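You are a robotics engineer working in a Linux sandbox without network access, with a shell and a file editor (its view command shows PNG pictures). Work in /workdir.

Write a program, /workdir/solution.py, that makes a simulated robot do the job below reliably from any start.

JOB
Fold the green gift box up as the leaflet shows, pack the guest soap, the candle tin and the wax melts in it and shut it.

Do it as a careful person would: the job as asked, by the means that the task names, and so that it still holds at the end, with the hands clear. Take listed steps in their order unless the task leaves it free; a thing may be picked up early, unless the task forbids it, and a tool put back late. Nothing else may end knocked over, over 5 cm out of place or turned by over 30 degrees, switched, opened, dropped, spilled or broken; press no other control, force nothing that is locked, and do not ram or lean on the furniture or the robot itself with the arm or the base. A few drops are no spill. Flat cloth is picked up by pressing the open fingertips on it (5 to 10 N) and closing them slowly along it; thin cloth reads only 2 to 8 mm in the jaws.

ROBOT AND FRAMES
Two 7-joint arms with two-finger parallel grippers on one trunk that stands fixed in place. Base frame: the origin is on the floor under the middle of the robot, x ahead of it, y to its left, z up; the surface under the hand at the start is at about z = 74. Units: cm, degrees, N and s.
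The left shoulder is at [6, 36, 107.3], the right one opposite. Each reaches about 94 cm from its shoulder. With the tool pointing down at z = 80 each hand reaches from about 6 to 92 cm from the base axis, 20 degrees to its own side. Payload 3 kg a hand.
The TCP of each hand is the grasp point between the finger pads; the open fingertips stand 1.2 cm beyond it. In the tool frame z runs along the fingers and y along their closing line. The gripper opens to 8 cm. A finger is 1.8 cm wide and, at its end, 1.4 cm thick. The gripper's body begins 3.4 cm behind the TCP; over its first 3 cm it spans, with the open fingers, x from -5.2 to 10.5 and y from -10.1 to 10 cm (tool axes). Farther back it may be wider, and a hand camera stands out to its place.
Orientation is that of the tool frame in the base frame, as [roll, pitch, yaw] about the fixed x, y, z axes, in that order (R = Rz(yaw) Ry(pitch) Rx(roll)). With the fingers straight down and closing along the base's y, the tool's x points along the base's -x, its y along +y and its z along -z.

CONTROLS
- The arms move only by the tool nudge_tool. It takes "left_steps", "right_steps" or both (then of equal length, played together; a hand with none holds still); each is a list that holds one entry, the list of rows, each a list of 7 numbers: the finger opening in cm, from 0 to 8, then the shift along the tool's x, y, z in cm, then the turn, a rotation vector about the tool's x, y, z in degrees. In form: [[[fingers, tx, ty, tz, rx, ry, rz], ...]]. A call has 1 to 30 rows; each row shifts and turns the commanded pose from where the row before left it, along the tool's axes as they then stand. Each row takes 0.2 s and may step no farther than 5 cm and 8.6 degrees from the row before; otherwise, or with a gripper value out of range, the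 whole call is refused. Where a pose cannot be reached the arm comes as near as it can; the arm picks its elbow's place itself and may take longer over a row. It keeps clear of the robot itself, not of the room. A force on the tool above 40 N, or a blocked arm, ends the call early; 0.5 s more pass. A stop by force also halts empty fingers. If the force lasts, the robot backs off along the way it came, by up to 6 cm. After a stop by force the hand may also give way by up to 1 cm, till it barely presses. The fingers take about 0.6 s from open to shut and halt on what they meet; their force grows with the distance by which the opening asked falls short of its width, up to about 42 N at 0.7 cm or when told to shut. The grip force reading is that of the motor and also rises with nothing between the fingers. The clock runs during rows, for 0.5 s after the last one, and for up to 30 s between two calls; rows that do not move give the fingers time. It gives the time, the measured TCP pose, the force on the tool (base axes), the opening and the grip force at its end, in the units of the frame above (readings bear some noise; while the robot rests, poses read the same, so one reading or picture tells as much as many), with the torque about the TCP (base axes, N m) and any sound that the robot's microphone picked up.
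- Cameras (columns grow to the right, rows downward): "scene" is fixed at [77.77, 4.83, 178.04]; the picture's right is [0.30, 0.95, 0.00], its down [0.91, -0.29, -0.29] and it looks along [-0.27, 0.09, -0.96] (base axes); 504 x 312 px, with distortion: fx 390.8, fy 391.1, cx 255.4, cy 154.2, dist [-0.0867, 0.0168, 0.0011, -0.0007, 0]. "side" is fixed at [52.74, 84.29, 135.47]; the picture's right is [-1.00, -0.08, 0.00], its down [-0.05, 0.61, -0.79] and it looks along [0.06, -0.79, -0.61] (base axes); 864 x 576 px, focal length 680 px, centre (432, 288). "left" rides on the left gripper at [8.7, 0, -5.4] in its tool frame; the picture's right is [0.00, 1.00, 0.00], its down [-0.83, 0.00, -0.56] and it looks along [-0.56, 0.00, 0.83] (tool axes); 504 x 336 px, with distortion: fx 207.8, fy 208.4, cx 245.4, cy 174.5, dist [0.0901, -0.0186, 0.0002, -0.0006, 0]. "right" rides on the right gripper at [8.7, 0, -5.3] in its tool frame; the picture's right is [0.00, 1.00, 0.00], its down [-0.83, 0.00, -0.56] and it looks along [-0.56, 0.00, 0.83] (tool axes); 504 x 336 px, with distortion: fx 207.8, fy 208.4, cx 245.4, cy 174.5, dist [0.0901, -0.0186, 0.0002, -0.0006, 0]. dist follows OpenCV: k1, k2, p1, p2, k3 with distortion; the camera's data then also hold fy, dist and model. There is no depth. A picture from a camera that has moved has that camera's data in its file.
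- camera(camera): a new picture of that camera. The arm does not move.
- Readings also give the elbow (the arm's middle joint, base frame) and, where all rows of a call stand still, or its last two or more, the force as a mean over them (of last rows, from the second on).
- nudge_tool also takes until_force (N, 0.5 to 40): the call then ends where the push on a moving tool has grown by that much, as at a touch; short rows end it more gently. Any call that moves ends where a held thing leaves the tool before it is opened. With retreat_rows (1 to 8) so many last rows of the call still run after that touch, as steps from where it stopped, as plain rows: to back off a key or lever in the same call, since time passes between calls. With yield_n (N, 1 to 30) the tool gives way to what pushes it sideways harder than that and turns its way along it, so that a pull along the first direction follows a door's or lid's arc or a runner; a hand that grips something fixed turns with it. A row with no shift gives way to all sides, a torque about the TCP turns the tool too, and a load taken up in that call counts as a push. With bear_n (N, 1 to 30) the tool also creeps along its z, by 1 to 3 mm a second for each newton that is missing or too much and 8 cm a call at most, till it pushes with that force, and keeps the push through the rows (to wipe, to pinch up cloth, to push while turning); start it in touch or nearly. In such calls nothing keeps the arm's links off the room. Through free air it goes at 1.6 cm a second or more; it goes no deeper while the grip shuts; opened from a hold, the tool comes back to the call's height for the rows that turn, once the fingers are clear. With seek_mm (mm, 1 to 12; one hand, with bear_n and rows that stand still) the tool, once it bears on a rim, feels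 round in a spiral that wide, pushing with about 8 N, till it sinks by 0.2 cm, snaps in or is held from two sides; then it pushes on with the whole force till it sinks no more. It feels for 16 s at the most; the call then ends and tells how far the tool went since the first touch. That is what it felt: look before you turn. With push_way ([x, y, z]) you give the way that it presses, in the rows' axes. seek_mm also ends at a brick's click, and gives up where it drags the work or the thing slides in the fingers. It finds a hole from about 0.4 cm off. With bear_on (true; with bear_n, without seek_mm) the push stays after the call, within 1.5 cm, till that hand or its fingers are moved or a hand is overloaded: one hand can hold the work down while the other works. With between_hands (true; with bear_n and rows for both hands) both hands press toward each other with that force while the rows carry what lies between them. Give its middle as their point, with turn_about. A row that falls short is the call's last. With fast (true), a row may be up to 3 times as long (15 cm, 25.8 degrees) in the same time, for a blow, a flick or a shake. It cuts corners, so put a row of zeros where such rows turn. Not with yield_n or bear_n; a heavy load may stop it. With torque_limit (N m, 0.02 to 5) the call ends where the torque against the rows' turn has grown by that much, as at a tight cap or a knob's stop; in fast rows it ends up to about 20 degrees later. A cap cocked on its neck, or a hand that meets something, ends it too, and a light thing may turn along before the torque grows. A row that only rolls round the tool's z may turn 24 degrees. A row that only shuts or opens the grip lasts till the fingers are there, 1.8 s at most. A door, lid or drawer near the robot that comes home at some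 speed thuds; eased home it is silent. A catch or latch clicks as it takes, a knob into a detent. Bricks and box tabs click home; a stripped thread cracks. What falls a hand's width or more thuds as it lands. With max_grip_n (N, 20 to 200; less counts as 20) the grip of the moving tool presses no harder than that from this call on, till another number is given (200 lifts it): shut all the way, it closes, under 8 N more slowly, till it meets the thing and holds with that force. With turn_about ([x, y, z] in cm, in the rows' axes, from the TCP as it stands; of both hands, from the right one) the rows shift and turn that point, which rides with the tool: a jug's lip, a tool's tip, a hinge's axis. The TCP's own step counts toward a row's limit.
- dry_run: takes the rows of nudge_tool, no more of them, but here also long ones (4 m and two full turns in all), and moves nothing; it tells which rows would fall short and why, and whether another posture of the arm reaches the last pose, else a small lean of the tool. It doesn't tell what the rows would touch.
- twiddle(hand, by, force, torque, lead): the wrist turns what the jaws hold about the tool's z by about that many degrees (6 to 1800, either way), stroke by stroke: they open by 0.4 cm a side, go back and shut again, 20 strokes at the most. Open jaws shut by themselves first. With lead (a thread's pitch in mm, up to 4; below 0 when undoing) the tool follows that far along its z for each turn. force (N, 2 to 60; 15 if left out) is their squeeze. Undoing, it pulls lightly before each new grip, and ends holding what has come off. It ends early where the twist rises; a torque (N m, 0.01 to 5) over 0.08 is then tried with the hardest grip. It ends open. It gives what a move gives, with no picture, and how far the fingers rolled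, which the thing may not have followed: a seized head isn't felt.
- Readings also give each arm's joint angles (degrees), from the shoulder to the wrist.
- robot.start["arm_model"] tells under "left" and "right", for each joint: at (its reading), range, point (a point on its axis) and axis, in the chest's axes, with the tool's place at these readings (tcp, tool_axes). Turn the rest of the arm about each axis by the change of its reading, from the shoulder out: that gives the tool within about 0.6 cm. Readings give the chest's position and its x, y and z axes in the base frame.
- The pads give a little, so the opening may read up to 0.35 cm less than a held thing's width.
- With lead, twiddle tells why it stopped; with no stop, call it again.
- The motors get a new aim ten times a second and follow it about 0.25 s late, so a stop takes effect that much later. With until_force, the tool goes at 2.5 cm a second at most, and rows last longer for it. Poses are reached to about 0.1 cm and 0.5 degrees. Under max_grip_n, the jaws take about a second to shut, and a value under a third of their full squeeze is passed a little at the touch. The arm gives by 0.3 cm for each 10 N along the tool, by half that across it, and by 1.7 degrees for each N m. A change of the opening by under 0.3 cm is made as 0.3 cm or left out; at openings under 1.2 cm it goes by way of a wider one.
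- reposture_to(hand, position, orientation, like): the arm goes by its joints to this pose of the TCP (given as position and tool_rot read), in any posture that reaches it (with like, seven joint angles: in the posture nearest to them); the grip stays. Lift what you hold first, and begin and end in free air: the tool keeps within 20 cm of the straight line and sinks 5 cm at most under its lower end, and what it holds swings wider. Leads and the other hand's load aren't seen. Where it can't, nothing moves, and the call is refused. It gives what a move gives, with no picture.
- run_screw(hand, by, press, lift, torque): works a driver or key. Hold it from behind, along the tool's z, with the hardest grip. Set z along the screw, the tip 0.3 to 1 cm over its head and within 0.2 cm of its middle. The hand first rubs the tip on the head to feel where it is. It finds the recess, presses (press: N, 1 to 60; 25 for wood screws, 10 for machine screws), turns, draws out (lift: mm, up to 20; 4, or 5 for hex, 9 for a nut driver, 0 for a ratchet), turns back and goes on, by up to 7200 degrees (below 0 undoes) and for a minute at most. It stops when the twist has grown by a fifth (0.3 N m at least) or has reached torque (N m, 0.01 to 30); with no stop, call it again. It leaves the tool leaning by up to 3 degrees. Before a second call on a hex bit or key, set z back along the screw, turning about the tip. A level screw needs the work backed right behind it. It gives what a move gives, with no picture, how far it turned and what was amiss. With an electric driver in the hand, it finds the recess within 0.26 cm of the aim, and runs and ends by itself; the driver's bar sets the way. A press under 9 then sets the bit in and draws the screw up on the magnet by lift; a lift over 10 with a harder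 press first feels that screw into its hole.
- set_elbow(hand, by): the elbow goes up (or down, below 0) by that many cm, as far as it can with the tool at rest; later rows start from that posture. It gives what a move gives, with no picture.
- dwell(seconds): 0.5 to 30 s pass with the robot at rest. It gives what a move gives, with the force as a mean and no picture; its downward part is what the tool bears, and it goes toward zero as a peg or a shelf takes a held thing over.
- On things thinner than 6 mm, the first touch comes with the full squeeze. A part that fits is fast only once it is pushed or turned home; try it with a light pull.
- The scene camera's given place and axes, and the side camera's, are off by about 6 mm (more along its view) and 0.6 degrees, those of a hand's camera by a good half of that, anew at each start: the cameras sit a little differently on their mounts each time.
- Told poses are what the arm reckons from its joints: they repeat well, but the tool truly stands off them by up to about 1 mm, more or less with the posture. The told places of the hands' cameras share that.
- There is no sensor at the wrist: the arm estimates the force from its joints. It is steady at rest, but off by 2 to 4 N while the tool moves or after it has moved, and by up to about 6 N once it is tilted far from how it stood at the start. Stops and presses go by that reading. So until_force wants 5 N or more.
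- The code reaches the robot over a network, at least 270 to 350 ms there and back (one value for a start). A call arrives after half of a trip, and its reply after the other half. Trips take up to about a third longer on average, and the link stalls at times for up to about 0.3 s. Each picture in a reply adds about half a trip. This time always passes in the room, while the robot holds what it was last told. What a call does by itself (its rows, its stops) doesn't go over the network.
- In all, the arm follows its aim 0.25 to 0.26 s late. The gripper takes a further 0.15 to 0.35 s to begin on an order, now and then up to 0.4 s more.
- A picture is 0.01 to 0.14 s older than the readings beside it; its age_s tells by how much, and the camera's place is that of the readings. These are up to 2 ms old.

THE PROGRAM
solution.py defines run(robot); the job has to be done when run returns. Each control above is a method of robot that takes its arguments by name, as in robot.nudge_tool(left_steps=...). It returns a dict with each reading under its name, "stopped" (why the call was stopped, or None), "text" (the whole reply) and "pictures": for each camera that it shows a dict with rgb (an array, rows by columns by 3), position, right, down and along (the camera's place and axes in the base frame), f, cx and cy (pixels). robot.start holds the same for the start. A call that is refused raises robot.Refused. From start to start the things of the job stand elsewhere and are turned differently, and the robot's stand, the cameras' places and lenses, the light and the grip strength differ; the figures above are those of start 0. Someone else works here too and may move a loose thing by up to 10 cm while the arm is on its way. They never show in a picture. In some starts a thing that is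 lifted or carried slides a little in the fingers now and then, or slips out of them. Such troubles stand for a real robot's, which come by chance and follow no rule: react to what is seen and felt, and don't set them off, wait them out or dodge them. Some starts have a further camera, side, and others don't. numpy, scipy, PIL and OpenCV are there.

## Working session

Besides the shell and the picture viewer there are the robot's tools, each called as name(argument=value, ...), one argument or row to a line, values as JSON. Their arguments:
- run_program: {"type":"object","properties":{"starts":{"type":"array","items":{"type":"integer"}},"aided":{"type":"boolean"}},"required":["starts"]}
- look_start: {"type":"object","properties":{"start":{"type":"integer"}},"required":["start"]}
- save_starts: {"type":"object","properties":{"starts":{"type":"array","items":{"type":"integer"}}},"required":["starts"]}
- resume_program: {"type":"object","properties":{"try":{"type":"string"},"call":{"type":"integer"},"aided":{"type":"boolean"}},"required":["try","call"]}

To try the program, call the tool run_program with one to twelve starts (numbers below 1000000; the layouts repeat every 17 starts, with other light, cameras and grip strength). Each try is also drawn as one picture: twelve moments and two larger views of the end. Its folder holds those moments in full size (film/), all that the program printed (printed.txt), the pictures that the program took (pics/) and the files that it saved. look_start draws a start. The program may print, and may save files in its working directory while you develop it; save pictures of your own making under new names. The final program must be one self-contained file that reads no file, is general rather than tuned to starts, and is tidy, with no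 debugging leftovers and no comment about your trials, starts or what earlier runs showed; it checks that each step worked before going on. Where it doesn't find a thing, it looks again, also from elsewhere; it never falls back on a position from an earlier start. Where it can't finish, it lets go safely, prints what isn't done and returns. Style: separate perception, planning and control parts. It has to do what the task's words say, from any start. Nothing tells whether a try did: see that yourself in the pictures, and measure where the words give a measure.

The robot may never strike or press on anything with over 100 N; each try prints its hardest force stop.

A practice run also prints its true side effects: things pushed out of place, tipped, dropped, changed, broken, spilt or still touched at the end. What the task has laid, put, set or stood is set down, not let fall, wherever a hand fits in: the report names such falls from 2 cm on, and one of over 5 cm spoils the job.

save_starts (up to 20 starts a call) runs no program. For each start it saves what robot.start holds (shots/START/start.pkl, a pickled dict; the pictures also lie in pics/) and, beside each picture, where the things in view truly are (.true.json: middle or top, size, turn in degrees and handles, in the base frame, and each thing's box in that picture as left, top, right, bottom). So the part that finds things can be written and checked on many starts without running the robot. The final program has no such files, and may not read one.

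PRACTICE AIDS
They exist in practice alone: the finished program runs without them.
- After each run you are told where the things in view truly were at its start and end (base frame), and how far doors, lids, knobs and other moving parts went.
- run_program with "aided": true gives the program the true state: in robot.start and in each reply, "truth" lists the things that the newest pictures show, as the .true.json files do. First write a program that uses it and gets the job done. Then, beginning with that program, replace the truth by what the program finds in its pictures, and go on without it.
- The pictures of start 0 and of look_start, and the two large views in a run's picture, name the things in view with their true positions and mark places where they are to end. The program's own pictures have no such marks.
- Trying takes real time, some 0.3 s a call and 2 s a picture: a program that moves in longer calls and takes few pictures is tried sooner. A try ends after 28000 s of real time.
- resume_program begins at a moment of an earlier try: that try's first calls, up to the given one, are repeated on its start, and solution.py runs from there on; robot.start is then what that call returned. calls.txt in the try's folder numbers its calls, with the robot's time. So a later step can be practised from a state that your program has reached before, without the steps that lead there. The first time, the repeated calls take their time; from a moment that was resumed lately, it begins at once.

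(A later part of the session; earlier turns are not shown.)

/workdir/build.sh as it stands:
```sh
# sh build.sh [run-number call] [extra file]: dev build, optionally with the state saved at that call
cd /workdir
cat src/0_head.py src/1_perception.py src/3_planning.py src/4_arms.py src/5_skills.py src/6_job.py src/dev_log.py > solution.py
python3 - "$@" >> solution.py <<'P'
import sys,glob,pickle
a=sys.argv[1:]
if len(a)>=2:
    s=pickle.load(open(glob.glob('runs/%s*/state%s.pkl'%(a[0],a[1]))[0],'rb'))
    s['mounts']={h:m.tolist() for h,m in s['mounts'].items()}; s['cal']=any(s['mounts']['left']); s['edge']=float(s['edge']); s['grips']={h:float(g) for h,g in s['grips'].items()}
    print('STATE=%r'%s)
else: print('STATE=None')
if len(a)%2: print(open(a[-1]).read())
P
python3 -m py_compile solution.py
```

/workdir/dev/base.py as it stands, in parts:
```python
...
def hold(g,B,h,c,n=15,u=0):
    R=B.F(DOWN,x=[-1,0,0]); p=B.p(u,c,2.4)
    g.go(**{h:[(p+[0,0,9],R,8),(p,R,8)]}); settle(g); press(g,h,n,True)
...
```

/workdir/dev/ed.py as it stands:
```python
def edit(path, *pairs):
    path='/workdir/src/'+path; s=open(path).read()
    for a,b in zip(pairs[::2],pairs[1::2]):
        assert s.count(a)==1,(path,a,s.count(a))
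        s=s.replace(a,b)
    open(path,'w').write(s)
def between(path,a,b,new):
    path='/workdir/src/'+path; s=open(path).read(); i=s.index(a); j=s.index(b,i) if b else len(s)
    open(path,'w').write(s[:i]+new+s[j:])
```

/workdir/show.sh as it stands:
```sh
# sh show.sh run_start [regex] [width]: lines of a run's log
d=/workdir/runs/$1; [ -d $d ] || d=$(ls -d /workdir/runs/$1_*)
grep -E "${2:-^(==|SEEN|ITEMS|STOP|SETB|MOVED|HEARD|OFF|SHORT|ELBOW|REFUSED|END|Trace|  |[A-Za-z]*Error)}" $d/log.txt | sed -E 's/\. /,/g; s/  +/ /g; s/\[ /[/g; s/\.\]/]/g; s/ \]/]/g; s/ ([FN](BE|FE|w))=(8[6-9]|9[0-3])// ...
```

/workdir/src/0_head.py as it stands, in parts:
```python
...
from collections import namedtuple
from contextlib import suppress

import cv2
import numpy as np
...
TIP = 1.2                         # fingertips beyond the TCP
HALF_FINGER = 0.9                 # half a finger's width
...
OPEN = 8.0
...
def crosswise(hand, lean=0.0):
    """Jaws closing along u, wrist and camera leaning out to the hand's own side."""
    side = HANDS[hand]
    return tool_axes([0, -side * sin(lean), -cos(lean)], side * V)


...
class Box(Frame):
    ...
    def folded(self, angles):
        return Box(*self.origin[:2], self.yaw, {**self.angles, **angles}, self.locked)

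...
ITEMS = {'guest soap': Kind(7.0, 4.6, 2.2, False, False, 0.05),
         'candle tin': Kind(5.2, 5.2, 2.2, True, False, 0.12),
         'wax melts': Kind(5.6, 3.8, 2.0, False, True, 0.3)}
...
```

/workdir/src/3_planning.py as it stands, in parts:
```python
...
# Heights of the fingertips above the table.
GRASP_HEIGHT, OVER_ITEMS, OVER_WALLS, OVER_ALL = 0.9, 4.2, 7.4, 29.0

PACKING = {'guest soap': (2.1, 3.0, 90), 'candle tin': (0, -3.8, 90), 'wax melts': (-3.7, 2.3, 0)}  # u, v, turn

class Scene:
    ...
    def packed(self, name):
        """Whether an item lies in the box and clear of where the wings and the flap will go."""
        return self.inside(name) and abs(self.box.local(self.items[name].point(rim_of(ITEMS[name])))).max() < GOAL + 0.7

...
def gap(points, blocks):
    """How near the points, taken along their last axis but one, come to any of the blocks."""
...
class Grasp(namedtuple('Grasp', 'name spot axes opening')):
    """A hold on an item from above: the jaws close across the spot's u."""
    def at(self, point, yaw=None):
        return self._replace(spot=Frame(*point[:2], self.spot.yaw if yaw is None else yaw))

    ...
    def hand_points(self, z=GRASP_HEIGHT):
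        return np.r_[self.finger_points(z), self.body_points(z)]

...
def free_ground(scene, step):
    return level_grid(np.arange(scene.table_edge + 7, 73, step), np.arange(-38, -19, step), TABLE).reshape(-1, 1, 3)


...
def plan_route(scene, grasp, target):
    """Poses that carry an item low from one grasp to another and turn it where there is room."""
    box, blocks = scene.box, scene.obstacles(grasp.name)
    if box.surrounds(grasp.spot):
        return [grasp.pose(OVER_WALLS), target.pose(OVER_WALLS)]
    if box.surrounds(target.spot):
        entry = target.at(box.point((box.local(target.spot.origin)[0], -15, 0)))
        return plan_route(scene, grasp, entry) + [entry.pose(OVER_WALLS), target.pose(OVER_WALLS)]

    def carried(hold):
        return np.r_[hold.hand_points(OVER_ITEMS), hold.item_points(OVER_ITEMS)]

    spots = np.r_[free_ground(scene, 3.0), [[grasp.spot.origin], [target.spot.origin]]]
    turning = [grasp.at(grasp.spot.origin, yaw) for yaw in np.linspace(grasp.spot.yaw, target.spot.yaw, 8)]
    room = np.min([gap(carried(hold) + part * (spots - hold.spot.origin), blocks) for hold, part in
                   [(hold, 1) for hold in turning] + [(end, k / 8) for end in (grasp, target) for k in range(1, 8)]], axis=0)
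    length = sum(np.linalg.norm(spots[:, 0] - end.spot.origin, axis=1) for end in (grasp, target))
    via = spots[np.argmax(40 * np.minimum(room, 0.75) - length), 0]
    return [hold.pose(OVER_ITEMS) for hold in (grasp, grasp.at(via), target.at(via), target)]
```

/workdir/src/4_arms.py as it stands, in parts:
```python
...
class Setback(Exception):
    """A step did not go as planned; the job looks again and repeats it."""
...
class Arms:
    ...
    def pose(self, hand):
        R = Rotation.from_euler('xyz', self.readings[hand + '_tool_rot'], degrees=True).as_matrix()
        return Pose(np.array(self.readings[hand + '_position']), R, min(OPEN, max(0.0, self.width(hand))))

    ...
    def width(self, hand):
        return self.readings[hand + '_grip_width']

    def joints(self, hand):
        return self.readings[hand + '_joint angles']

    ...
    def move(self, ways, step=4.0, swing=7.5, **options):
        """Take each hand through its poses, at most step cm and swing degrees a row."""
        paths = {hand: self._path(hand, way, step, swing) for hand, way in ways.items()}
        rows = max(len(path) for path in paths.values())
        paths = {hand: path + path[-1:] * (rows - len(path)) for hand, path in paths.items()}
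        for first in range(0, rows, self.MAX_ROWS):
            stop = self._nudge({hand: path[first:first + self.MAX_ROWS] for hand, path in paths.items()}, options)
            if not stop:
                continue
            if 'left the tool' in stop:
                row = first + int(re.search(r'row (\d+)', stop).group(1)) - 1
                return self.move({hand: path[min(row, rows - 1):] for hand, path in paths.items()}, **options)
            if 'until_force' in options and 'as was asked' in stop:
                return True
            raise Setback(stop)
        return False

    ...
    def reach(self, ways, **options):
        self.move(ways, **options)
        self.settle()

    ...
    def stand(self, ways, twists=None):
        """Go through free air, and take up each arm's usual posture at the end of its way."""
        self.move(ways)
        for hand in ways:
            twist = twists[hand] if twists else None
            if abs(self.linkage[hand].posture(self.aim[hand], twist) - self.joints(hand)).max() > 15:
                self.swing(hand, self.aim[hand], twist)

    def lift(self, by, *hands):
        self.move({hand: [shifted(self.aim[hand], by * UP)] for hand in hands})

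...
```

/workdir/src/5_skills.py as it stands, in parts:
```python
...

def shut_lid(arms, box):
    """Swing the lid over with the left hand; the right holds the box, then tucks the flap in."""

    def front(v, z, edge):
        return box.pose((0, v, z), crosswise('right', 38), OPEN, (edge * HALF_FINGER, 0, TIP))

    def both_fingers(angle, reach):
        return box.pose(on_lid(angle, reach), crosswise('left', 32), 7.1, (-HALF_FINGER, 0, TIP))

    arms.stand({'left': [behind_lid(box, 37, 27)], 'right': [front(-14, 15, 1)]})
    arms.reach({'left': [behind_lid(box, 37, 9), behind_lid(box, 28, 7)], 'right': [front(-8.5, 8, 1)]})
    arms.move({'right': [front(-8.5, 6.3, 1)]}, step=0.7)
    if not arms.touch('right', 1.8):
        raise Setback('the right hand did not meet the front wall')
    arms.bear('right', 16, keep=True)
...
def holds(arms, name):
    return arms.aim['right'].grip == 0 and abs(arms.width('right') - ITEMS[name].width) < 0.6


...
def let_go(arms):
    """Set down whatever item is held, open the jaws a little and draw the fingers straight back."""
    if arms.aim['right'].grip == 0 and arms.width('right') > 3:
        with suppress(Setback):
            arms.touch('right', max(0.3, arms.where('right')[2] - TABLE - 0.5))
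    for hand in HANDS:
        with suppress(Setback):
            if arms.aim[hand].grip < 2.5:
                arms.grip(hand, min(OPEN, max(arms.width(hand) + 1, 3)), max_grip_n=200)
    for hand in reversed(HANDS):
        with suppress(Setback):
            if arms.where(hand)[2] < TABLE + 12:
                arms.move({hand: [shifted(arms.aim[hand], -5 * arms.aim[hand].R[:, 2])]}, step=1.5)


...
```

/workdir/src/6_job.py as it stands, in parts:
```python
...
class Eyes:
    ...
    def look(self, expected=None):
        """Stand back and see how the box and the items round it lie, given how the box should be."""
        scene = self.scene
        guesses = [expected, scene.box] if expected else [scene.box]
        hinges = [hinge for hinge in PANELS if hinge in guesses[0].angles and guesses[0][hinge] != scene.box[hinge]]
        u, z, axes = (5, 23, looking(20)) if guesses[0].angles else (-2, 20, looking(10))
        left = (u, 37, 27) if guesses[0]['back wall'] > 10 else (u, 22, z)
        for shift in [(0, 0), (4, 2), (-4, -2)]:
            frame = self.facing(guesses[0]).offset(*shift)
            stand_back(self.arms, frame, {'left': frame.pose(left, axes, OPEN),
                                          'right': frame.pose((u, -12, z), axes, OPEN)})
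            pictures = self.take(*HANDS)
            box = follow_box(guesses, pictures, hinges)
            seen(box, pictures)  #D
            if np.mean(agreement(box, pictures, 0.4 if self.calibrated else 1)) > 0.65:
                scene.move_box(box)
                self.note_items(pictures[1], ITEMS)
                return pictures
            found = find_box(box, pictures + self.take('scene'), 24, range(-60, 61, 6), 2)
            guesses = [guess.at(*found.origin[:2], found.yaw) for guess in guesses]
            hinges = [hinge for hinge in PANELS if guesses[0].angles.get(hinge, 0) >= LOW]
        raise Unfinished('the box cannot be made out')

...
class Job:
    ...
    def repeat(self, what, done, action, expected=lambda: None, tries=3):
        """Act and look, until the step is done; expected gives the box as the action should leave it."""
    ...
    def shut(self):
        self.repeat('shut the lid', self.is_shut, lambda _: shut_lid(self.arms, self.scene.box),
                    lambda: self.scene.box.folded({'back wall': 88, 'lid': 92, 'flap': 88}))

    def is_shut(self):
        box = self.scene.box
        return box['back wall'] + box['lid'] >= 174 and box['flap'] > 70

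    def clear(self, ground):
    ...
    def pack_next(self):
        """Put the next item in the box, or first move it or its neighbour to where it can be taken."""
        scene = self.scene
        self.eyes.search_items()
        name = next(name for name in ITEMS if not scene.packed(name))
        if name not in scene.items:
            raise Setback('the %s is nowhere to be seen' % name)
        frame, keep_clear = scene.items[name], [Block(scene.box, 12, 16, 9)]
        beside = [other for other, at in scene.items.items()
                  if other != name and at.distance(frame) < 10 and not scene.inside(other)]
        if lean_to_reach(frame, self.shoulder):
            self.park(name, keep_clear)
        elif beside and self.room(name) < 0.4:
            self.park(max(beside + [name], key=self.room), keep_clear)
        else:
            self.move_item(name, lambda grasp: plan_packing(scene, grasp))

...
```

```bash
cd /workdir; sh show.sh 087_start9 | cut -c1-150 | tail -62; sh show.sh 087_start9 'gripped|carried|down |dragg'
```

```text
ITEMS w*[67.16 -28.38] 156 e0.5/3 g*[2.29 3.2] 99 e0.2/2 #375
SETBACK the candle tin is nowhere to be seen l[5, 36.81 26.93] F[3,-2,-1] g8.0 r[-6.65 -17.82 29,] F[1,-2,-1] g8.0 F=58 IW=96 L=0 WT=83 [62.5, 6.4] 7.
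SEEN 0.90 [62.61 6.31] 7.1 LOCKED BW=33 FBE=94 F=60 err [0.11 -0.09] 0.1 IW=-6 WT=6 #380
ITEMS w*[67.16 -28.38] 156 e0.5/3 g*[2.4 3.29] 99 e0.3/2 #380
== pack the box 5 #380 t=821
ITEMS w*[67.06 -28.28] 154 e0.4/1 g*[2.4 3.29] 99 e0.3/2 #383
ITEMS w*[66.96 -28.28] 154 e0.3/1 g*[2.4 3.29] 99 e0.3/2 #385
ITEMS w*[66.96 -28.18] 154 e0.2/1 g[2.4 3.29] 99 e0.3/2 #387
ITEMS w*[67.16 -28.38] 154 e0.5/1 g*[2.4 3.29] 99 e0.3/2 #389
SETBACK the candle tin is nowhere to be seen l[4.94 36.88 27.01] F[2,-2,-0] g8.0 r[-6.76 -17.7 28.99] F[0,-3, 0] g8.0 F=58 IW=96 L=0 WT=83 [62.5, 6.4]
SEEN 0.90 [62.63 6.31] 7.1 LOCKED BW=33 FBE=94 F=60 err [0.13 -0.09] 0.1 IW=-6 WT=6 #394
ITEMS w*[67.18 -28.31] 156 e0.5/3 g*[2.27 3.22] 98 e0.2/1 #394
== pack the box 6 #394 t=842
ITEMS w*[67.09 -28.32] 154 e0.4/1 g*[2.27 3.22] 98 e0.2/1 #397
ITEMS w*[66.93 -28.24] 154 e0.3/1 g*[2.27 3.22] 98 e0.2/1 #399
ITEMS w*[66.92 -28.16] 154 e0.2/1 g[2.27 3.22] 98 e0.2/1 #401
ITEMS w*[67.12 -28.36] 154 e0.5/1 g*[2.27 3.22] 98 e0.2/1 #403
SETBACK the candle tin is nowhere to be seen l[5.02 36.76 26.97] F[3,-2,-2] g8.0 r[-6.78 -17.79 29.03] F[1,0,0] g8.0 F=58 IW=96 L=0 WT=83 [62.5, 6.4] 
SEEN 0.90 [62.6 6.32] 7.0 LOCKED BW=33 FBE=94 F=60 err [0.1 -0.08] 0.0 IW=-6 WT=6 #408
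ITEMS w*[67.14 -28.35] 156 e0.5/3 g*[2.27 3.22] 98 e0.2/1 #408
== pack the box 7 #408 t=865
ITEMS w*[67.04 -28.35] 154 e0.4/1 g*[2.27 3.22] 98 e0.2/1 #411
ITEMS w*[67, -28.33] 154 e0.4/1 g*[2.27 3.22] 98 e0.2/1 #413
ITEMS w*[67, -28.23] 154 e0.3/1 g[2.27 3.22] 98 e0.2/1 #415
ITEMS w*[67.15 -28.38] 154 e0.5/1 g*[2.27 3.22] 98 e0.2/1 #417
SETBACK the candle tin is nowhere to be seen l[4.97 36.8 26.98] F[3,-2,-1] g8.0 r[-6.7 -17.64 29.04] F[1,-2,-1] g8.0 F=58 IW=96 L=0 WT=83 [62.5, 6.4] 
SEEN 0.90 [62.6 6.33] 7.1 LOCKED BW=33 FBE=94 F=60 err [0.1 -0.07] 0.1 IW=-6 WT=6 #422
ITEMS w*[67.15 -28.38] 156 e0.5/3 g*[2.37 3.21] 100 e0.3/3 #422
== pack the box 8 #422 t=886
ITEMS w*[67.05 -28.28] 154 e0.4/1 g*[2.37 3.21] 100 e0.3/3 #425
ITEMS w*[66.94 -28.32] 154 e0.3/1 g*[2.37 3.21] 100 e0.3/3 #427
ITEMS w*[66.98 -28.2] 154 e0.3/1 g[2.37 3.21] 100 e0.3/3 #429
ITEMS w*[67.1 -28.42] 154 e0.5/1 g*[2.37 3.21] 100 e0.3/3 #431
SETBACK the candle tin is nowhere to be seen l[5.05 36.8 26.96] F[2,-2,-2] g8.0 r[-6.75 -17.67 28.99] F[2,-2,-1] g8.0 F=58 IW=96 L=0 WT=83 [62.5, 6.4]
SEEN 0.90 [62.6 6.35] 7.1 LOCKED BW=33 FBE=94 F=60 err [0.1 -0.05] 0.1 IW=-6 WT=6 #436
ITEMS w*[67.2 -28.35] 154 e0.5/1 g*[2.32 3.21] 99 e0.2/2 #436
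== pack the box 9 #436 t=908
ITEMS w*[67.11 -28.31] 154 e0.4/1 g*[2.32 3.21] 99 e0.2/2 #439
ITEMS w*[66.91 -28.31] 154 e0.3/1 g*[2.32 3.21] 99 e0.2/2 #441
ITEMS w*[67.01 -28.21] 154 e0.3/1 g[2.32 3.21] 99 e0.2/2 #443
ITEMS w*[67.12 -28.34] 154 e0.5/1 g*[2.32 3.21] 99 e0.2/2 #445
SETBACK the candle tin is nowhere to be seen l[5.04 36.76 26.99] F[2,-1,-1] g8.0 r[-6.65 -17.81 29.06] F[0,-1, 1] g8.0 F=58 IW=96 L=0 WT=83 [62.5, 6.4
SEEN 0.89 [62.6 6.33] 7.1 LOCKED BW=33 FBE=94 F=60 err [0.1 -0.07] 0.1 IW=-6 WT=6 #450
ITEMS w*[67.12 -28.34] 156 e0.5/3 g*[2.38 3.28] 98 e0.3/1 #450
== pack the box 10 #450 t=931
ITEMS w*[67.09 -28.29] 154 e0.4/1 g*[2.38 3.28] 98 e0.3/1 #453
ITEMS w*[66.99 -28.29] 154 e0.3/1 g*[2.38 3.28] 98 e0.3/1 #455
ITEMS w*[66.99 -28.19] 154 e0.3/1 g[2.38 3.28] 98 e0.3/1 #457
ITEMS w*[67.11 -28.38] 154 e0.5/1 g*[2.38 3.28] 98 e0.3/1 #459
SETBACK the candle tin is nowhere to be seen l[5.02 36.85 26.97] F[4,-1,-2] g8.0 r[-6.71 -17.67 28.99] F[1,-2, 0] g8.0 F=58 IW=96 L=0 WT=83 [62.5, 6.4
SEEN 0.90 [62.6 6.33] 7.1 LOCKED BW=33 FBE=94 F=60 err [0.1 -0.07] 0.1 IW=-6 WT=6 #464
ITEMS w*[67.11 -28.38] 156 e0.5/3 g*[2.19 3.22] 101 e0.1/4 #464
== pack the box 11 #464 t=952
ITEMS w*[67.12 -28.31] 154 e0.4/1 g*[2.19 3.22] 101 e0.1/4 #467
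ITEMS w*[66.92 -28.31] 154 e0.3/1 g*[2.19 3.22] 101 e0.1/4 #469
ITEMS w*[66.94 -28.19] 154 e0.2/1 g[2.19 3.22] 101 e0.1/4 #471
ITEMS w*[67.14 -28.38] 154 e0.5/1 g*[2.19 3.22] 101 e0.1/4 #473
SETBACK the candle tin is nowhere to be seen l[4.96 36.91 27,] F[1,0,-2] g8.0 r[-6.67 -17.65 28.98] F[0,-3, 0] g8.0 F=58 IW=96 L=0 WT=83 [62.5, 6.4] 7
SEEN 0.89 [62.61 6.29] 7.1 LOCKED BW=33 F=61 err [0.11 -0.11] 0.1 IW=-6 WT=6 #478
ITEMS w*[67.16 -28.33] 156 e0.5/3 g*[2.4 3.29] 99 e0.3/2 #478
STOPPED could not pack the box l[4.99 36.82 27.01] F[1, 1,-1] g8.0 r[5.09 -12.1 23.04] F[0,-2, 1] g8.0 F=58 IW=96 L=0 WT=83 [62.5, 6.4] 7.0 0 #478
END t=973 real=933 l[4.99 36.82 27.01] F[1, 1,-1] g8.0 r[5.09 -12.1 23.04] F[0,-2, 1] g8.0 F=58 IW=96 L=0 WT=83 [62.5, 6.4] 7.0 0 #478
gripped l[-1.94 21.86 20.04] F[2,0,-1] g8.0 r[2.96 -33.12 0.98] F[1,-2, 0] g5.1 [66.3, 14.7] 2.0 0 #29
carried l[-1.94 21.87 20.04] F[3,0,1] g8.0 r[3.19 -52.91 4.18] F[1, 0,-1] g5.1 [66.3, 14.7] 2.0 0 #32
down l[-1.94 21.87 20.04] F[3,0,1] g8.0 r[3.15 -52.92 1,] F[1,0,1] g5.1 [66.3, 14.7] 2.0 0 #33
dragged l[-1.15 2.78 0.32] F[2, 3,10] g8.0 r[-0.53 -30.61 29,] F[-1,-2,-1] g8.0 [61.4, 8.6] -1.0 0 #49
dragged l[-0.12 5.11 0.32] F[4, 3,12] g7.9 r[0.07 -28.72 29,] F[1,-2,-1] g8.0 [60.8, 6.8] -1.0 0 #62
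gripped l[5.16 36.79 27.01] F[2,-2, 0] g8.0 r[-7.05 -31.32 0.91] F[0,-1, 0] g4.6 F=58 IW=96 L=0 WT=83 [62.5, 6.4] 7.0 0 #306
carried l[5.2 36.79 27,] F[3,0,-2] g8.0 r[2.2 2.94 7.45] F[0,-2,-2] g4.5 BW=33 IW=96 WT=83 [62.5, 6.4] 7.0 0 #309
down l[5.19 36.79 27.01] F[2,0,-2] g8.0 r[2.26 2.92 1.66] F[0,-1, 1] g4.5 BW=33 IW=96 L=0 WT=83 [62.5, 6.4] 7.0 0 #310
gripped l[4.98 36.77 26.97] F[3,-1,-1] g8.0 r[3.52 -45.19 0.96] F[0,-1, 1] g5.1 BW=33 F=58 IW=96 L=0 WT=83 [62.5, 6.4] 7.0 0 #328
carried l[4.98 36.77 26.98] F[2,0,-0] g8.0 r[0.13 -3.85 7.31] F[0,-2,-0] g0.0 BW=33 F=58 IW=96 WT=83 [62.5, 6.4] 7.0 0 #331
```

View /workdir/runs/087_start9/film.png

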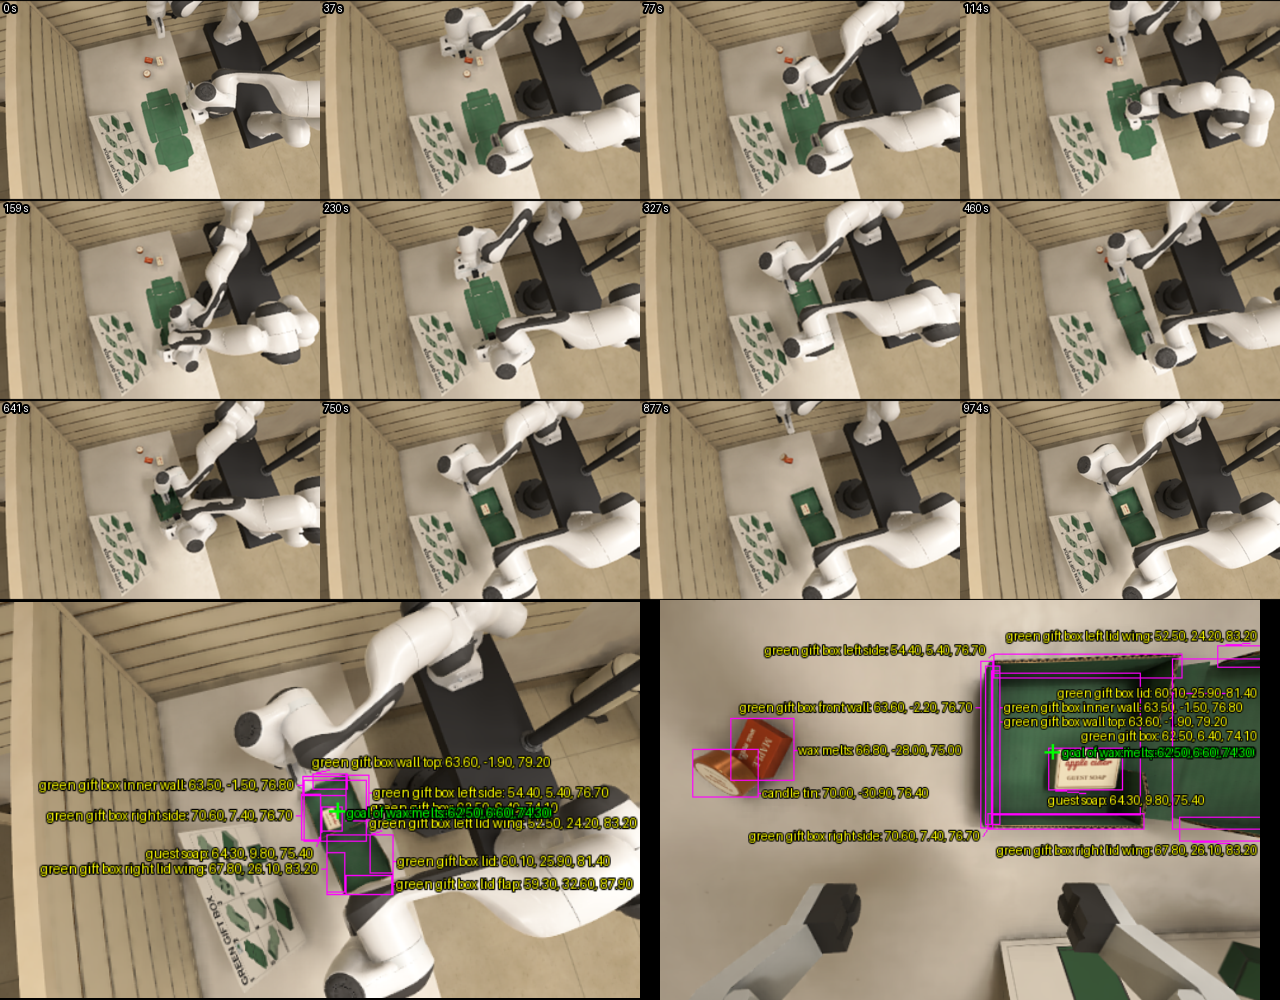

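```bash
cd /workdir; sh show.sh 087_start9 | cut -c1-190 | sed -n '1,75p' | grep -v '^OFF'; sed -n '326,333p' runs/087_start9/calls.txt | cut -c1-250
```

```text
== measure how the cameras sit 0 #0 t=0
SEEN 0.93 [66.18 14.56] 1.9 err [-0.12 -0.14] -0.1 #7
ITEMS c*[70.59 -18.26] 0 e0.1/0 #7
SEEN 0.97 [66.37 14.54] 1.8 err [0.07 -0.16] -0.2 #15
ITEMS c*[70.69 -18.56] 0 e0.4/0 #15
== bring the blank within reach 0 #15 t=28
== find the items and clear them out of the way 0 #15 t=28
ITEMS c*[70.69 -18.36] 0 e0.2/0 g*[59.56 -25.74] 90 e0.4/2 w*[67.06 -28.34] 154 e0.3/1 #18
ITEMS c*[70.39 -18.28] 0 e0.1/0 g*[59.39 -25.58] 90 e0.2/2 w*[67.06 -28.34] 154 e0.3/1 #22
ITEMS c*[70.49 -18.28] 0 e0.1/0 g*[59.39 -25.58] 90 e0.2/2 w[67.06 -28.34] 154 e0.3/1 #24
ITEMS c*[70.47 -18.26] 0 e0.1/0 g*[59.39 -25.58] 90 e0.2/2 w[67.06 -28.34] 154 e0.3/1 #26
SEEN 0.98 [66.37 14.54] 1.8 err [0.07 -0.16] -0.2 #42
ITEMS g[59.39 -25.58] 90 e0.2/2 w[67.06 -28.34] 154 e0.3/1 c[71.36 -38,] 90 e0.0/0 #42
SEEN 0.97 [61.35 8.37] -0.6 err [0.05 -0.13] 0.4 #55
ITEMS g*[59.49 -25.78] 88 e0.4/0 w*[67.15 -28.5] 154 e0.5/1 c*[71.36 -38,] 90 e0.0/0 #55
== bring the blank within reach 1 #55 t=103
SEEN 0.97 [60.77 6.66] -1.0 err [0.07 -0.14] -0.0 #68
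ITEMS g*[59.55 -25.73] 88 e0.4/0 w*[67.15 -28.5] 154 e0.5/1 c*[71.36 -38,] 90 e0.0/0 #68
== break the creases of the wings 0 #68 t=127
SEEN 0.98 [61.42 6.36] 0.2 Fw=18 Nw=18 err [0.12 -0.14] 0.2 #91
ITEMS g*[59.55 -25.73] 88 e0.4/0 w*[67.16 -28.43] 154 e0.4/1 c*[71.76 -38.33] 0 e0.5/0 #91
== stand the wings up 0 #91 t=172
SEEN 0.96 [62.43 6.29] 2.5 err [0.03 -0.11] 0.5 #111
ITEMS g*[59.63 -25.71] 88 e0.5/0 w*[67.16 -28.43] 154 e0.4/1 c*[71.73 -38.31] 0 e0.5/0 #111
== break the creases of the sides 0 #111 t=225
SEEN 0.95 [62.38 5.98] 3.7 FS=18 NS=18 err [0.08 -0.12] -0.3 #135
ITEMS g*[59.58 -25.75] 86 e0.4/-2 w*[67.16 -28.43] 154 e0.4/1 c*[71.73 -38.31] 0 e0.5/0 #135
== stand the sides up 0 #135 t=271
SEEN 0.90 [62.41 6.07] 6.4 FS=78 NS=76 err [0.11 -0.13] 0.4 FBE=6 FFE=6 #154
ITEMS g*[59.59 -25.73] 86 e0.4/-2 w*[67.09 -28.43] 154 e0.4/1 c*[71.73 -38.31] 0 e0.5/0 #154
== turn the back ears in 0 #154 t=326
SEEN 0.93 [62.52 6.12] 6.3 FS=74 NS=73 err [0.12 -0.18] 0.3 FFE=6 #176
ITEMS g*[59.67 -25.66] 88 e0.5/0 w*[67.17 -28.36] 154 e0.4/1 c*[71.73 -38.31] 0 e0.5/0 #176
== turn the front ears in 0 #176 t=381
SEEN 0.92 [62.54 6.14] 6.3 FS=78 NS=75 err [0.04 -0.06] 0.3 #196
ITEMS g*[59.61 -25.64] 88 e0.4/0 w*[67.11 -28.44] 154 e0.4/1 c*[71.73 -38.31] 0 e0.5/0 #196
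== break the creases of the flap and the inner wall 0 #196 t=431
SEEN 0.92 [62.52 5.86] 6.3 FS=78 F=19 IW=9 NS=75 err [0.12 -0.14] 0.3 IW=-13 WT=8 #216
ITEMS g*[59.65 -25.74] 88 e0.5/0 w*[67.15 -28.44] 154 e0.4/1 c*[71.73 -38.31] 0 e0.5/0 #216
== crease the front wall 0 #216 t=464
SEEN 0.94 [62.54 5.88] 6.3 FBE=94 FS=78 F=19 FW=38 IW=9 NS=75 err [0.14 -0.12] 0.3 IW=-14 WT=8 #228
ITEMS g*[59.66 -25.67] 88 e0.5/0 w*[67.15 -28.44] 154 e0.4/1 c*[71.73 -38.31] 0 e0.5/0 #228
== lock the front wall 0 #228 t=494
HEARD click, click #263
SEEN 0.91 [62.69 6.33] 6.9 LOCKED F=19 err [0.09 -0.07] -0.1 #270
ITEMS g*[59.65 -25.72] 88 e0.5/0 w*[67.15 -28.44] 154 e0.4/1 c*[71.73 -38.31] 0 e0.5/0 #270
== crease the back wall 0 #270 t=586
SEEN 0.89 [62.63 6.29] 7.1 LOCKED BW=33 F=61 err [0.13 -0.11] 0.1 IW=-6 WT=6 #295
ITEMS g*[59.64 -25.66] 88 e0.4/0 w*[67.15 -28.44] 154 e0.4/1 c*[71.73 -38.31] 0 e0.5/0 #295
== pack the box 0 #295 t=660
ITEMS g*[59.34 -25.56] 88 e0.2/0 w*[66.94 -28.2] 154 e0.1/1 c[71.73 -38.31] 0 e0.5/0 #299
ITEMS g*[59.34 -25.56] 88 e0.2/0 w*[66.94 -28.2] 154 e0.1/1 c[71.73 -38.31] 0 e0.5/0 #301
ITEMS g*[59.29 -25.55] 88 e0.2/0 w*[66.94 -28.2] 154 e0.1/1 c[71.73 -38.31] 0 e0.5/0 #303
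SEEN 0.89 [62.62 6.32] 7.1 LOCKED BW=33 FBE=94 F=60 err [0.12 -0.08] 0.1 IW=-6 WT=6 #317
ITEMS w*[67.14 -28.4] 154 e0.4/1 c*[71.73 -38.31] 0 e0.5/0 g*[2.22 3.22] 97 e0.1/0 #317
== pack the box 1 #317 t=708
ITEMS w*[66.9 -28.24] 154 e0.1/1 c*[71.43 -38.11] 0 e0.1/0 g[2.22 3.22] 97 e0.1/0 #321
ITEMS w*[66.87 -28.13] 156 e0.0/3 c*[71.43 -38.11] 0 e0.1/0 g[2.22 3.22] 97 e0.1/0 #323
ITEMS w*[66.87 -28.13] 156 e0.0/3 c*[71.43 -38.11] 0 e0.1/0 g[2.22 3.22] 97 e0.1/0 #325
STOP stopped in row 14 (right hand): the held thing left the tool; #330
SETBACK the candle tin slipped out of the jaws l[4.98 36.77 26.98] F[2,0,-0] g8.0 r[0.13 -3.85 7.31] F[0,-2,-0] g0.0 BW=33 F=58 IW=96 WT=83 [62.5, 6.4] 7.0 0 #331
SEEN 0.90 [62.61 6.32] 7.1 LOCKED BW=33 FBE=94 F=60 err [0.11 -0.08] 0.1 IW=-6 WT=6 #338
ITEMS w*[67.12 -28.38] 156 e0.5/3 g*[2.29 3.21] 99 e0.2/2 #338
== pack the box 2 #338 t=751
ITEMS w*[67.02 -28.28] 154 e0.4/1 g*[2.29 3.21] 99 e0.2/2 #341
ITEMS w*[66.93 -28.31] 154 e0.3/1 g*[2.29 3.21] 99 e0.2/2 #343
ITEMS w*[66.94 -28.11] 154 e0.2/1 g[2.29 3.21] 99 e0.2/2 #345
ITEMS w*[67.1 -28.4] 154 e0.5/1 g*[2.29 3.21] 99 e0.2/2 #347
SETBACK the candle tin is nowhere to be seen l[4.99 36.78 26.95] F[2,-3,-1] g8.0 r[-6.66 -17.81 28.99] F[1,-2,-0] g8.0 F=58 IW=96 L=0 WT=83 [62.5, 6.4] 7.0 0 #347
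326 723.3 s nudge_tool
327 727.4 s nudge_tool
328 730.9 s nudge_tool
329 732.6 s nudge_tool
330 736.1 s nudge_tool
331 740.8 s nudge_tool
332 742.8 s nudge_tool
333 744.5 s nudge_tool
```

```bash
cd /workdir; sh show.sh 087_start6 '^(==|SEEN|STOP|SETB|MOVED|HEARD|SHORT|ELBOW|REFUSED|END|lid|tuck|pressed|off|pivot|hold off)' 200 | tail -42
```

```text
== break the creases of the sides 0 #107 t=215
SEEN 0.96 [52.97 4.66] 2.0 FS=18 NS=18 err [0.07 0.06] -0.0 #130
== stand the sides up 0 #130 t=261
SEEN 0.92 [52.91 4.7] 4.3 FS=77 NS=77 err [0.01 0.1] 0.3 FBE=5 FFE=5 #149
== turn the back ears in 0 #149 t=313
SEEN 0.94 [53, 4.71] 4.2 FS=75 NS=75 err [0.1 0.11] 0.2 FFE=5 #170
== turn the front ears in 0 #170 t=365
SEEN 0.91 [53.1 4.73] 4.3 FS=76 NS=75 err [0.1 0.13] 0.3 #190
== break the creases of the flap and the inner wall 0 #190 t=413
SEEN 0.91 [53.02 4.96] 4.0 FS=76 F=19 IW=9 NS=75 err [0.02 0.06] 0.0 IW=-12 WT=9 #211
== crease the front wall 0 #211 t=448
SEEN 0.93 [53.07 4.96] 4.0 FS=76 F=19 FW=41 IW=9 NS=75 err [0.07 0.16] 0.0 IW=-13 WT=8 #225
== lock the front wall 0 #225 t=479
STOP stopped in row 3 (right hand): the held thing left the tool; #242
HEARD click, click #253
SEEN 0.91 [53.22 5.44] 3.9 LOCKED F=19 err [0.12 0.14] -0.1 #260
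== crease the back wall 0 #260 t=553
lid let go l[0.18 28.82 17.97] F[0, 1, 2] g4.0 r[0.18 -8.25 1.2] F[0, 1,-0] g0.9 F=61 IW=93 L=-1 WT=88 [53.1, 5.4] 4.0 0 #273
SEEN 0.91 [53.18 5.5] 3.7 LOCKED BW=35 F=63 err [0.08 0.1] -0.3 #285
== pack the box 0 #285 t=624
SEEN 0.92 [53.17 5.53] 3.6 LOCKED BW=35 F=64 err [0.07 0.13] -0.4 #308
== pack the box 1 #308 t=676
SEEN 0.91 [53.14 5.54] 3.6 LOCKED BW=35 F=64 err [0.04 0.14] -0.4 #331
== pack the box 2 #331 t=725
SEEN 0.92 [53.19 5.47] 3.6 LOCKED BW=34 F=64 err [0.09 0.07] -0.4 #354
== shut the lid 0 #354 t=778
lid 42 l[0.39 3.53 11.49] F[-2, 1, 3] g7.1 r[0.03 -7.66 5.88] F[-1,0,16] g7.9 BW=90 F=61 IW=93 L=42 WT=86 [53.1, 5.4] 4.0 0 #361
pivoted l[0.38 7.72 8.42] F[-2,-1, 2] g7.1 r[0.03 -7.66 5.88] F[-1,-1,16] g7.9 BW=90 IW=93 L=42 WT=86 [53.1, 5.4] 4.0 0 #362
hold off l[0.32 7.89 8.45] F[0,-1, 2] g7.1 r[0.13 -15, 9.69] F[2, 1,-0] g8.0 BW=90 IW=93 L=41 WT=86 [53.0, 5.3] 4.0 0 #364
lid 72 l[0.2 5.91 5.73] F[-1, 0, 3] g7.1 r[0.05 -14.88 9.69] F[2, 1,-0] g8.0 BW=90 F=61 IW=93 L=70 WT=86 [53.1, 5.2] 4.0 0 #365
tuck l[0.19 5.92 5.73] F[-1,0, 3] g7.1 r[0.09 -11.89 9.73] F[-1,0,-1] g8.0 BW=90 F=61 IW=93 L=70 WT=86 [53.1, 5.2] 4.0 0 #366
tuck l[0.19 5.91 5.73] F[-1, 0, 3] g7.1 r[0.07 -10.68 8.91] F[-1, 1,-0] g8.0 BW=90 F=61 IW=93 L=70 WT=86 [53.1, 5.2] 4.0 0 #367
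tuck l[0.18 5.9 5.7] F[-1,0, 2] g7.1 r[0.14 -9.75 7.43] F[0,1,0] g8.0 BW=90 F=70 IW=93 L=71 WT=86 [53.1, 5.2] 4.0 0 #368
tuck l[0.29 5.9 5.71] F[-1,0, 2] g7.1 r[0.24 -8.68 6.95] F[0,-1,-0] g8.0 BW=88 F=85 IW=93 L=74 WT=86 [53.0, 5.2] 4.0 0 #369
tuck l[0.28 5.93 5.72] F[-1, 1, 2] g7.1 r[0.21 -7.66 6.42] F[0,-1, 0] g8.0 BW=86 F=102 IW=93 L=76 WT=86 [53.0, 5.2] 4.0 0 #370
lid 79 l[0.2 5.78 5.18] F[-1, 2, 4] g7.1 r[0.36 -8.04 6.33] F[0,-1, 0] g8.0 BW=86 F=94 IW=93 L=83 WT=86 [53.0, 5.3] 3.0 0 #371
off l[0.21 5.83 5.14] F[-1, 0, 3] g7.1 r[0.35 -12.36 6.99] F[0, 3,-0] g8.0 BW=87 F=92 IW=93 L=83 WT=86 [53.0, 5.2] 3.0 0 #372
lid 85 l[0.24 5.76 4.58] F[0,1,3] g7.1 r[0.36 -12.38 6.94] F[0, 2,-1] g8.0 BW=87 F=90 IW=93 L=88 WT=86 [53.0, 5.2] 3.0 0 #373
lid 90 l[0.24 5.76 4.58] F[0,0,2] g7.1 r[0.36 -5.58 6.2] F[0, 1, 1] g8.0 BW=87 F=88 IW=93 L=91 WT=86 [53.0, 5.2] 3.0 0 #375
pressed l[0.13 7.73 12.62] F[-1,0,-0] g7.1 r[0.38 -5.57 5.84] F[1,2,1] g8.0 BW=88 F=87 IW=93 L=93 WT=86 [53.0, 5.2] 3.0 0 #377
SEEN 0.85 [53.14 5.23] 3.6 LOCKED BW=85 FBE=81 Fw=94 F=70 L=90 NBE=75 Nw=166 err [0.14 0.03] 0.6 F=-16 Nw=77 #383
END t=850 real=867 l[4.82 37.3 27.24] F[-1, 0, 1] g8.0 r[5.37 -11.61 23.01] F[1,1,1] g8.0 F=87 IW=93 L=93 WT=86 [53.0, 5.2] 3.0 0 #383
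```

```bash
cd /workdir; cat > dev/e16.py <<'E'
from ed import *
edit('4_arms.py',
'''    def joints(self, hand):
''','''    def laden(self):
        """Whether the right hand has shut on something thicker than card."""
        return self.aim['right'].grip == 0 and self.width('right') > 1.8

    def joints(self, hand):
''',
'''        rows = max(len(path) for path in paths.values())
''','''        rows, laden = max(len(path) for path in paths.values()), self.laden()
''',
"            if 'left the tool' in stop:\n","            if 'left the tool' in stop and not laden:\n")
edit('5_skills.py',
"    if arms.aim['right'].grip == 0 and arms.width('right') > 3:\n","    if arms.laden():\n",
"    return arms.aim['right'].grip == 0 and abs(","    return arms.laden() and abs(",
'''def shut_lid(arms, box):
    """Swing the lid over with the left hand; the right holds the box, then tucks the flap in."""

    def front(v, z, edge):
        return box.pose((0, v, z), crosswise('right', 38), OPEN, (edge * HALF_FINGER, 0, TIP))

''','''def before_lid(box, v, z, edge):
    """The upper (-1) or lower (1) edge of the right fingertips, which come from the box's front."""
    return box.pose((0, v, z), crosswise('right', 38), OPEN, (edge * HALF_FINGER, 0, TIP))


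def press_lid(arms, box):
    """Press home a lid that has its wings and its flap in the box."""
    arms.stand({'right': [before_lid(box, -10, 14, 1)]})
    arms.reach({'right': [before_lid(box, -6, 11, 1)]})
    arms.move({'right': [before_lid(box, -6.5, 5.15, 1)] * 2}, step=0.3, until_force=20)
    arms.lift(3, 'right')


def shut_lid(arms, box):
    """Swing the lid over with the left hand; the right holds the box, then tucks the flap in."""
    front = partial(before_lid, box)

''')
edit('0_head.py','from contextlib import suppress\n','from contextlib import suppress\nfrom functools import partial\n')
edit('3_planning.py',
"0.9, 4.2, 7.4, 29.0","0.9, 4.2, 7.6, 29.0",
"PACKING = {'guest soap': (2.1, 3.0, 90), 'candle tin': (0, -3.8, 90), 'wax melts': (-3.7, 2.3, 0)}  # u, v, turn",
"# Each item's u, v and turn in the box, which is filled from the back.\nPACKING = {'guest soap': (2.3, 3.2, 90), 'candle tin': (-3.7, 2.5, 0), 'wax melts': (0, -3.8, 90)}")
between('3_planning.py',"    def carried(hold):","    length = sum(",'''    spots = np.r_[free_ground(scene, 3.0), [[grasp.spot.origin], [target.spot.origin]]]
    turning = [grasp.at(grasp.spot.origin, yaw) for yaw in np.linspace(grasp.spot.yaw, target.spot.yaw, 8)]
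    stages = [(hold, 1) for hold in turning] + [(end, k / 12) for end in (grasp, target) for k in range(1, 12)]

    def room(points):
        return np.min([gap(points(hold) + part * (spots - hold.spot.origin), blocks) for hold, part in stages], axis=0)

    beside, below = room(lambda hold: hold.hand_points(OVER_ITEMS)), room(Grasp.item_points)
''')
edit('3_planning.py',
"    via = spots[np.argmax(40 * np.minimum(room, 0.75) - length), 0]",
"    via = spots[np.argmax(80 * np.minimum(beside, 0.75) + 25 * np.minimum(below, 1) - length), 0]",
'"""Poses that carry an item low from one grasp to another and turn it where there is room."""',
'"""Poses that carry an item low, round the others, from one grasp to another and turn it where there is room."""')
edit('6_job.py',
"        left = (u, 37, 27) if guesses[0]['back wall'] > 10 else (u, 22, z)\n",
"        left = (u, 22, 29) if guesses[0]['lid'] > 60 else (u, 37, 27) if guesses[0]['back wall'] > 10 else (u, 22, z)\n",
'''        self.repeat('shut the lid', self.is_shut, lambda _: shut_lid(self.arms, self.scene.box),
                    lambda: self.scene.box.folded({'back wall': 88, 'lid': 92, 'flap': 88}))

    def is_shut(self):
        box = self.scene.box
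        return box['back wall'] + box['lid'] >= 174 and box['flap'] > 70
''','''        scene = self.scene
        self.repeat('shut the lid', self.is_shut,
                    lambda _: (press_lid if self.is_shut(within=17) else shut_lid)(self.arms, scene.box),
                    lambda: scene.box.folded({'back wall': 88, 'lid': 92, 'flap': 88}), tries=4)

    def is_shut(self, within=5):
        box = self.scene.box
        return box['back wall'] + box['lid'] >= 180 - within and box['flap'] > 55
''',
'''        name = next(name for name in ITEMS if not scene.packed(name))
        if name not in scene.items:
            raise Setback('the %s is nowhere to be seen' % name)
''','''        name = min((name for name in ITEMS if not scene.packed(name)), key=lambda name: name not in scene.items)
        if name not in scene.items:
            raise Setback('the %s is nowhere to be seen' % name)
''')
E
cd dev && python3 e16.py && cd .. && sh build.sh; cat dev/t_plan.py | head -40
```

```text
from S import *
sh=np.array([6,-36,107.3])
for i in map(int,sys.argv[1:]) if sys.argv[1:] else range(17):
    s=pickle.load(open(f'/workdir/shots/{i}/start.pkl','rb')); th={**truth((i+17)%34),**truth(i)}
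    pics=[Picture(c,s['pictures'][c]) for c in ('scene','left','right')]
    c=Scene(); c.box=tbox(th); c.table_edge=find_table_edge(pics,c.box); c.leaflet=find_leaflet(pics,c.box)
    c.items={n:Frame(*th[n]['centre'][:2],th[n]['yaw']) for n in ITEMS}
    place=work_place(c); o=[i,c.table_edge,place.origin[0]]; t0=time.time()
    def mv(n,f):
        g,room=plan_grasp(c,n,sh); t=f(g); r=plan_route(c,g,t); L=sum(np.linalg.norm(a.p-b.p) for a,b in zip(r,r[1:]))
        o.append('%s r%.1f y%.0f->%s y%.0f L%.0f|'%(n[0],room,g.spot.yaw,(c.box.local(t.spot.origin) if c.box.surrounds(t.spot) else t.spot.origin)[:2].round(1),t.spot.yaw,L)); c.items[n]=t.spot
    bl=lane(c.box,place)
    for n in sorted(in_the_way(c,bl),key=lambda n:plan_grasp(c,n,sh)[1],reverse=True): mv(n,lambda g:plan_parking(c,g,bl))
    o.append('LEFT %s'%in_the_way(c,bl) if in_the_way(c,bl) else '#')
    c.box=Box(place.origin[0]+1,place.origin[1],6,{'back wall':33},True)
    for n in ITEMS:
        if lean_to_reach(c.items[n],sh): mv(n,lambda g:plan_parking(c,g,[Block(c.box,12,16,9)]))
        mv(n,lambda g:plan_packing(c,g))
    print(*o,all(map(c.packed,ITEMS)),'%.1fs'%(time.time()-t0))
```

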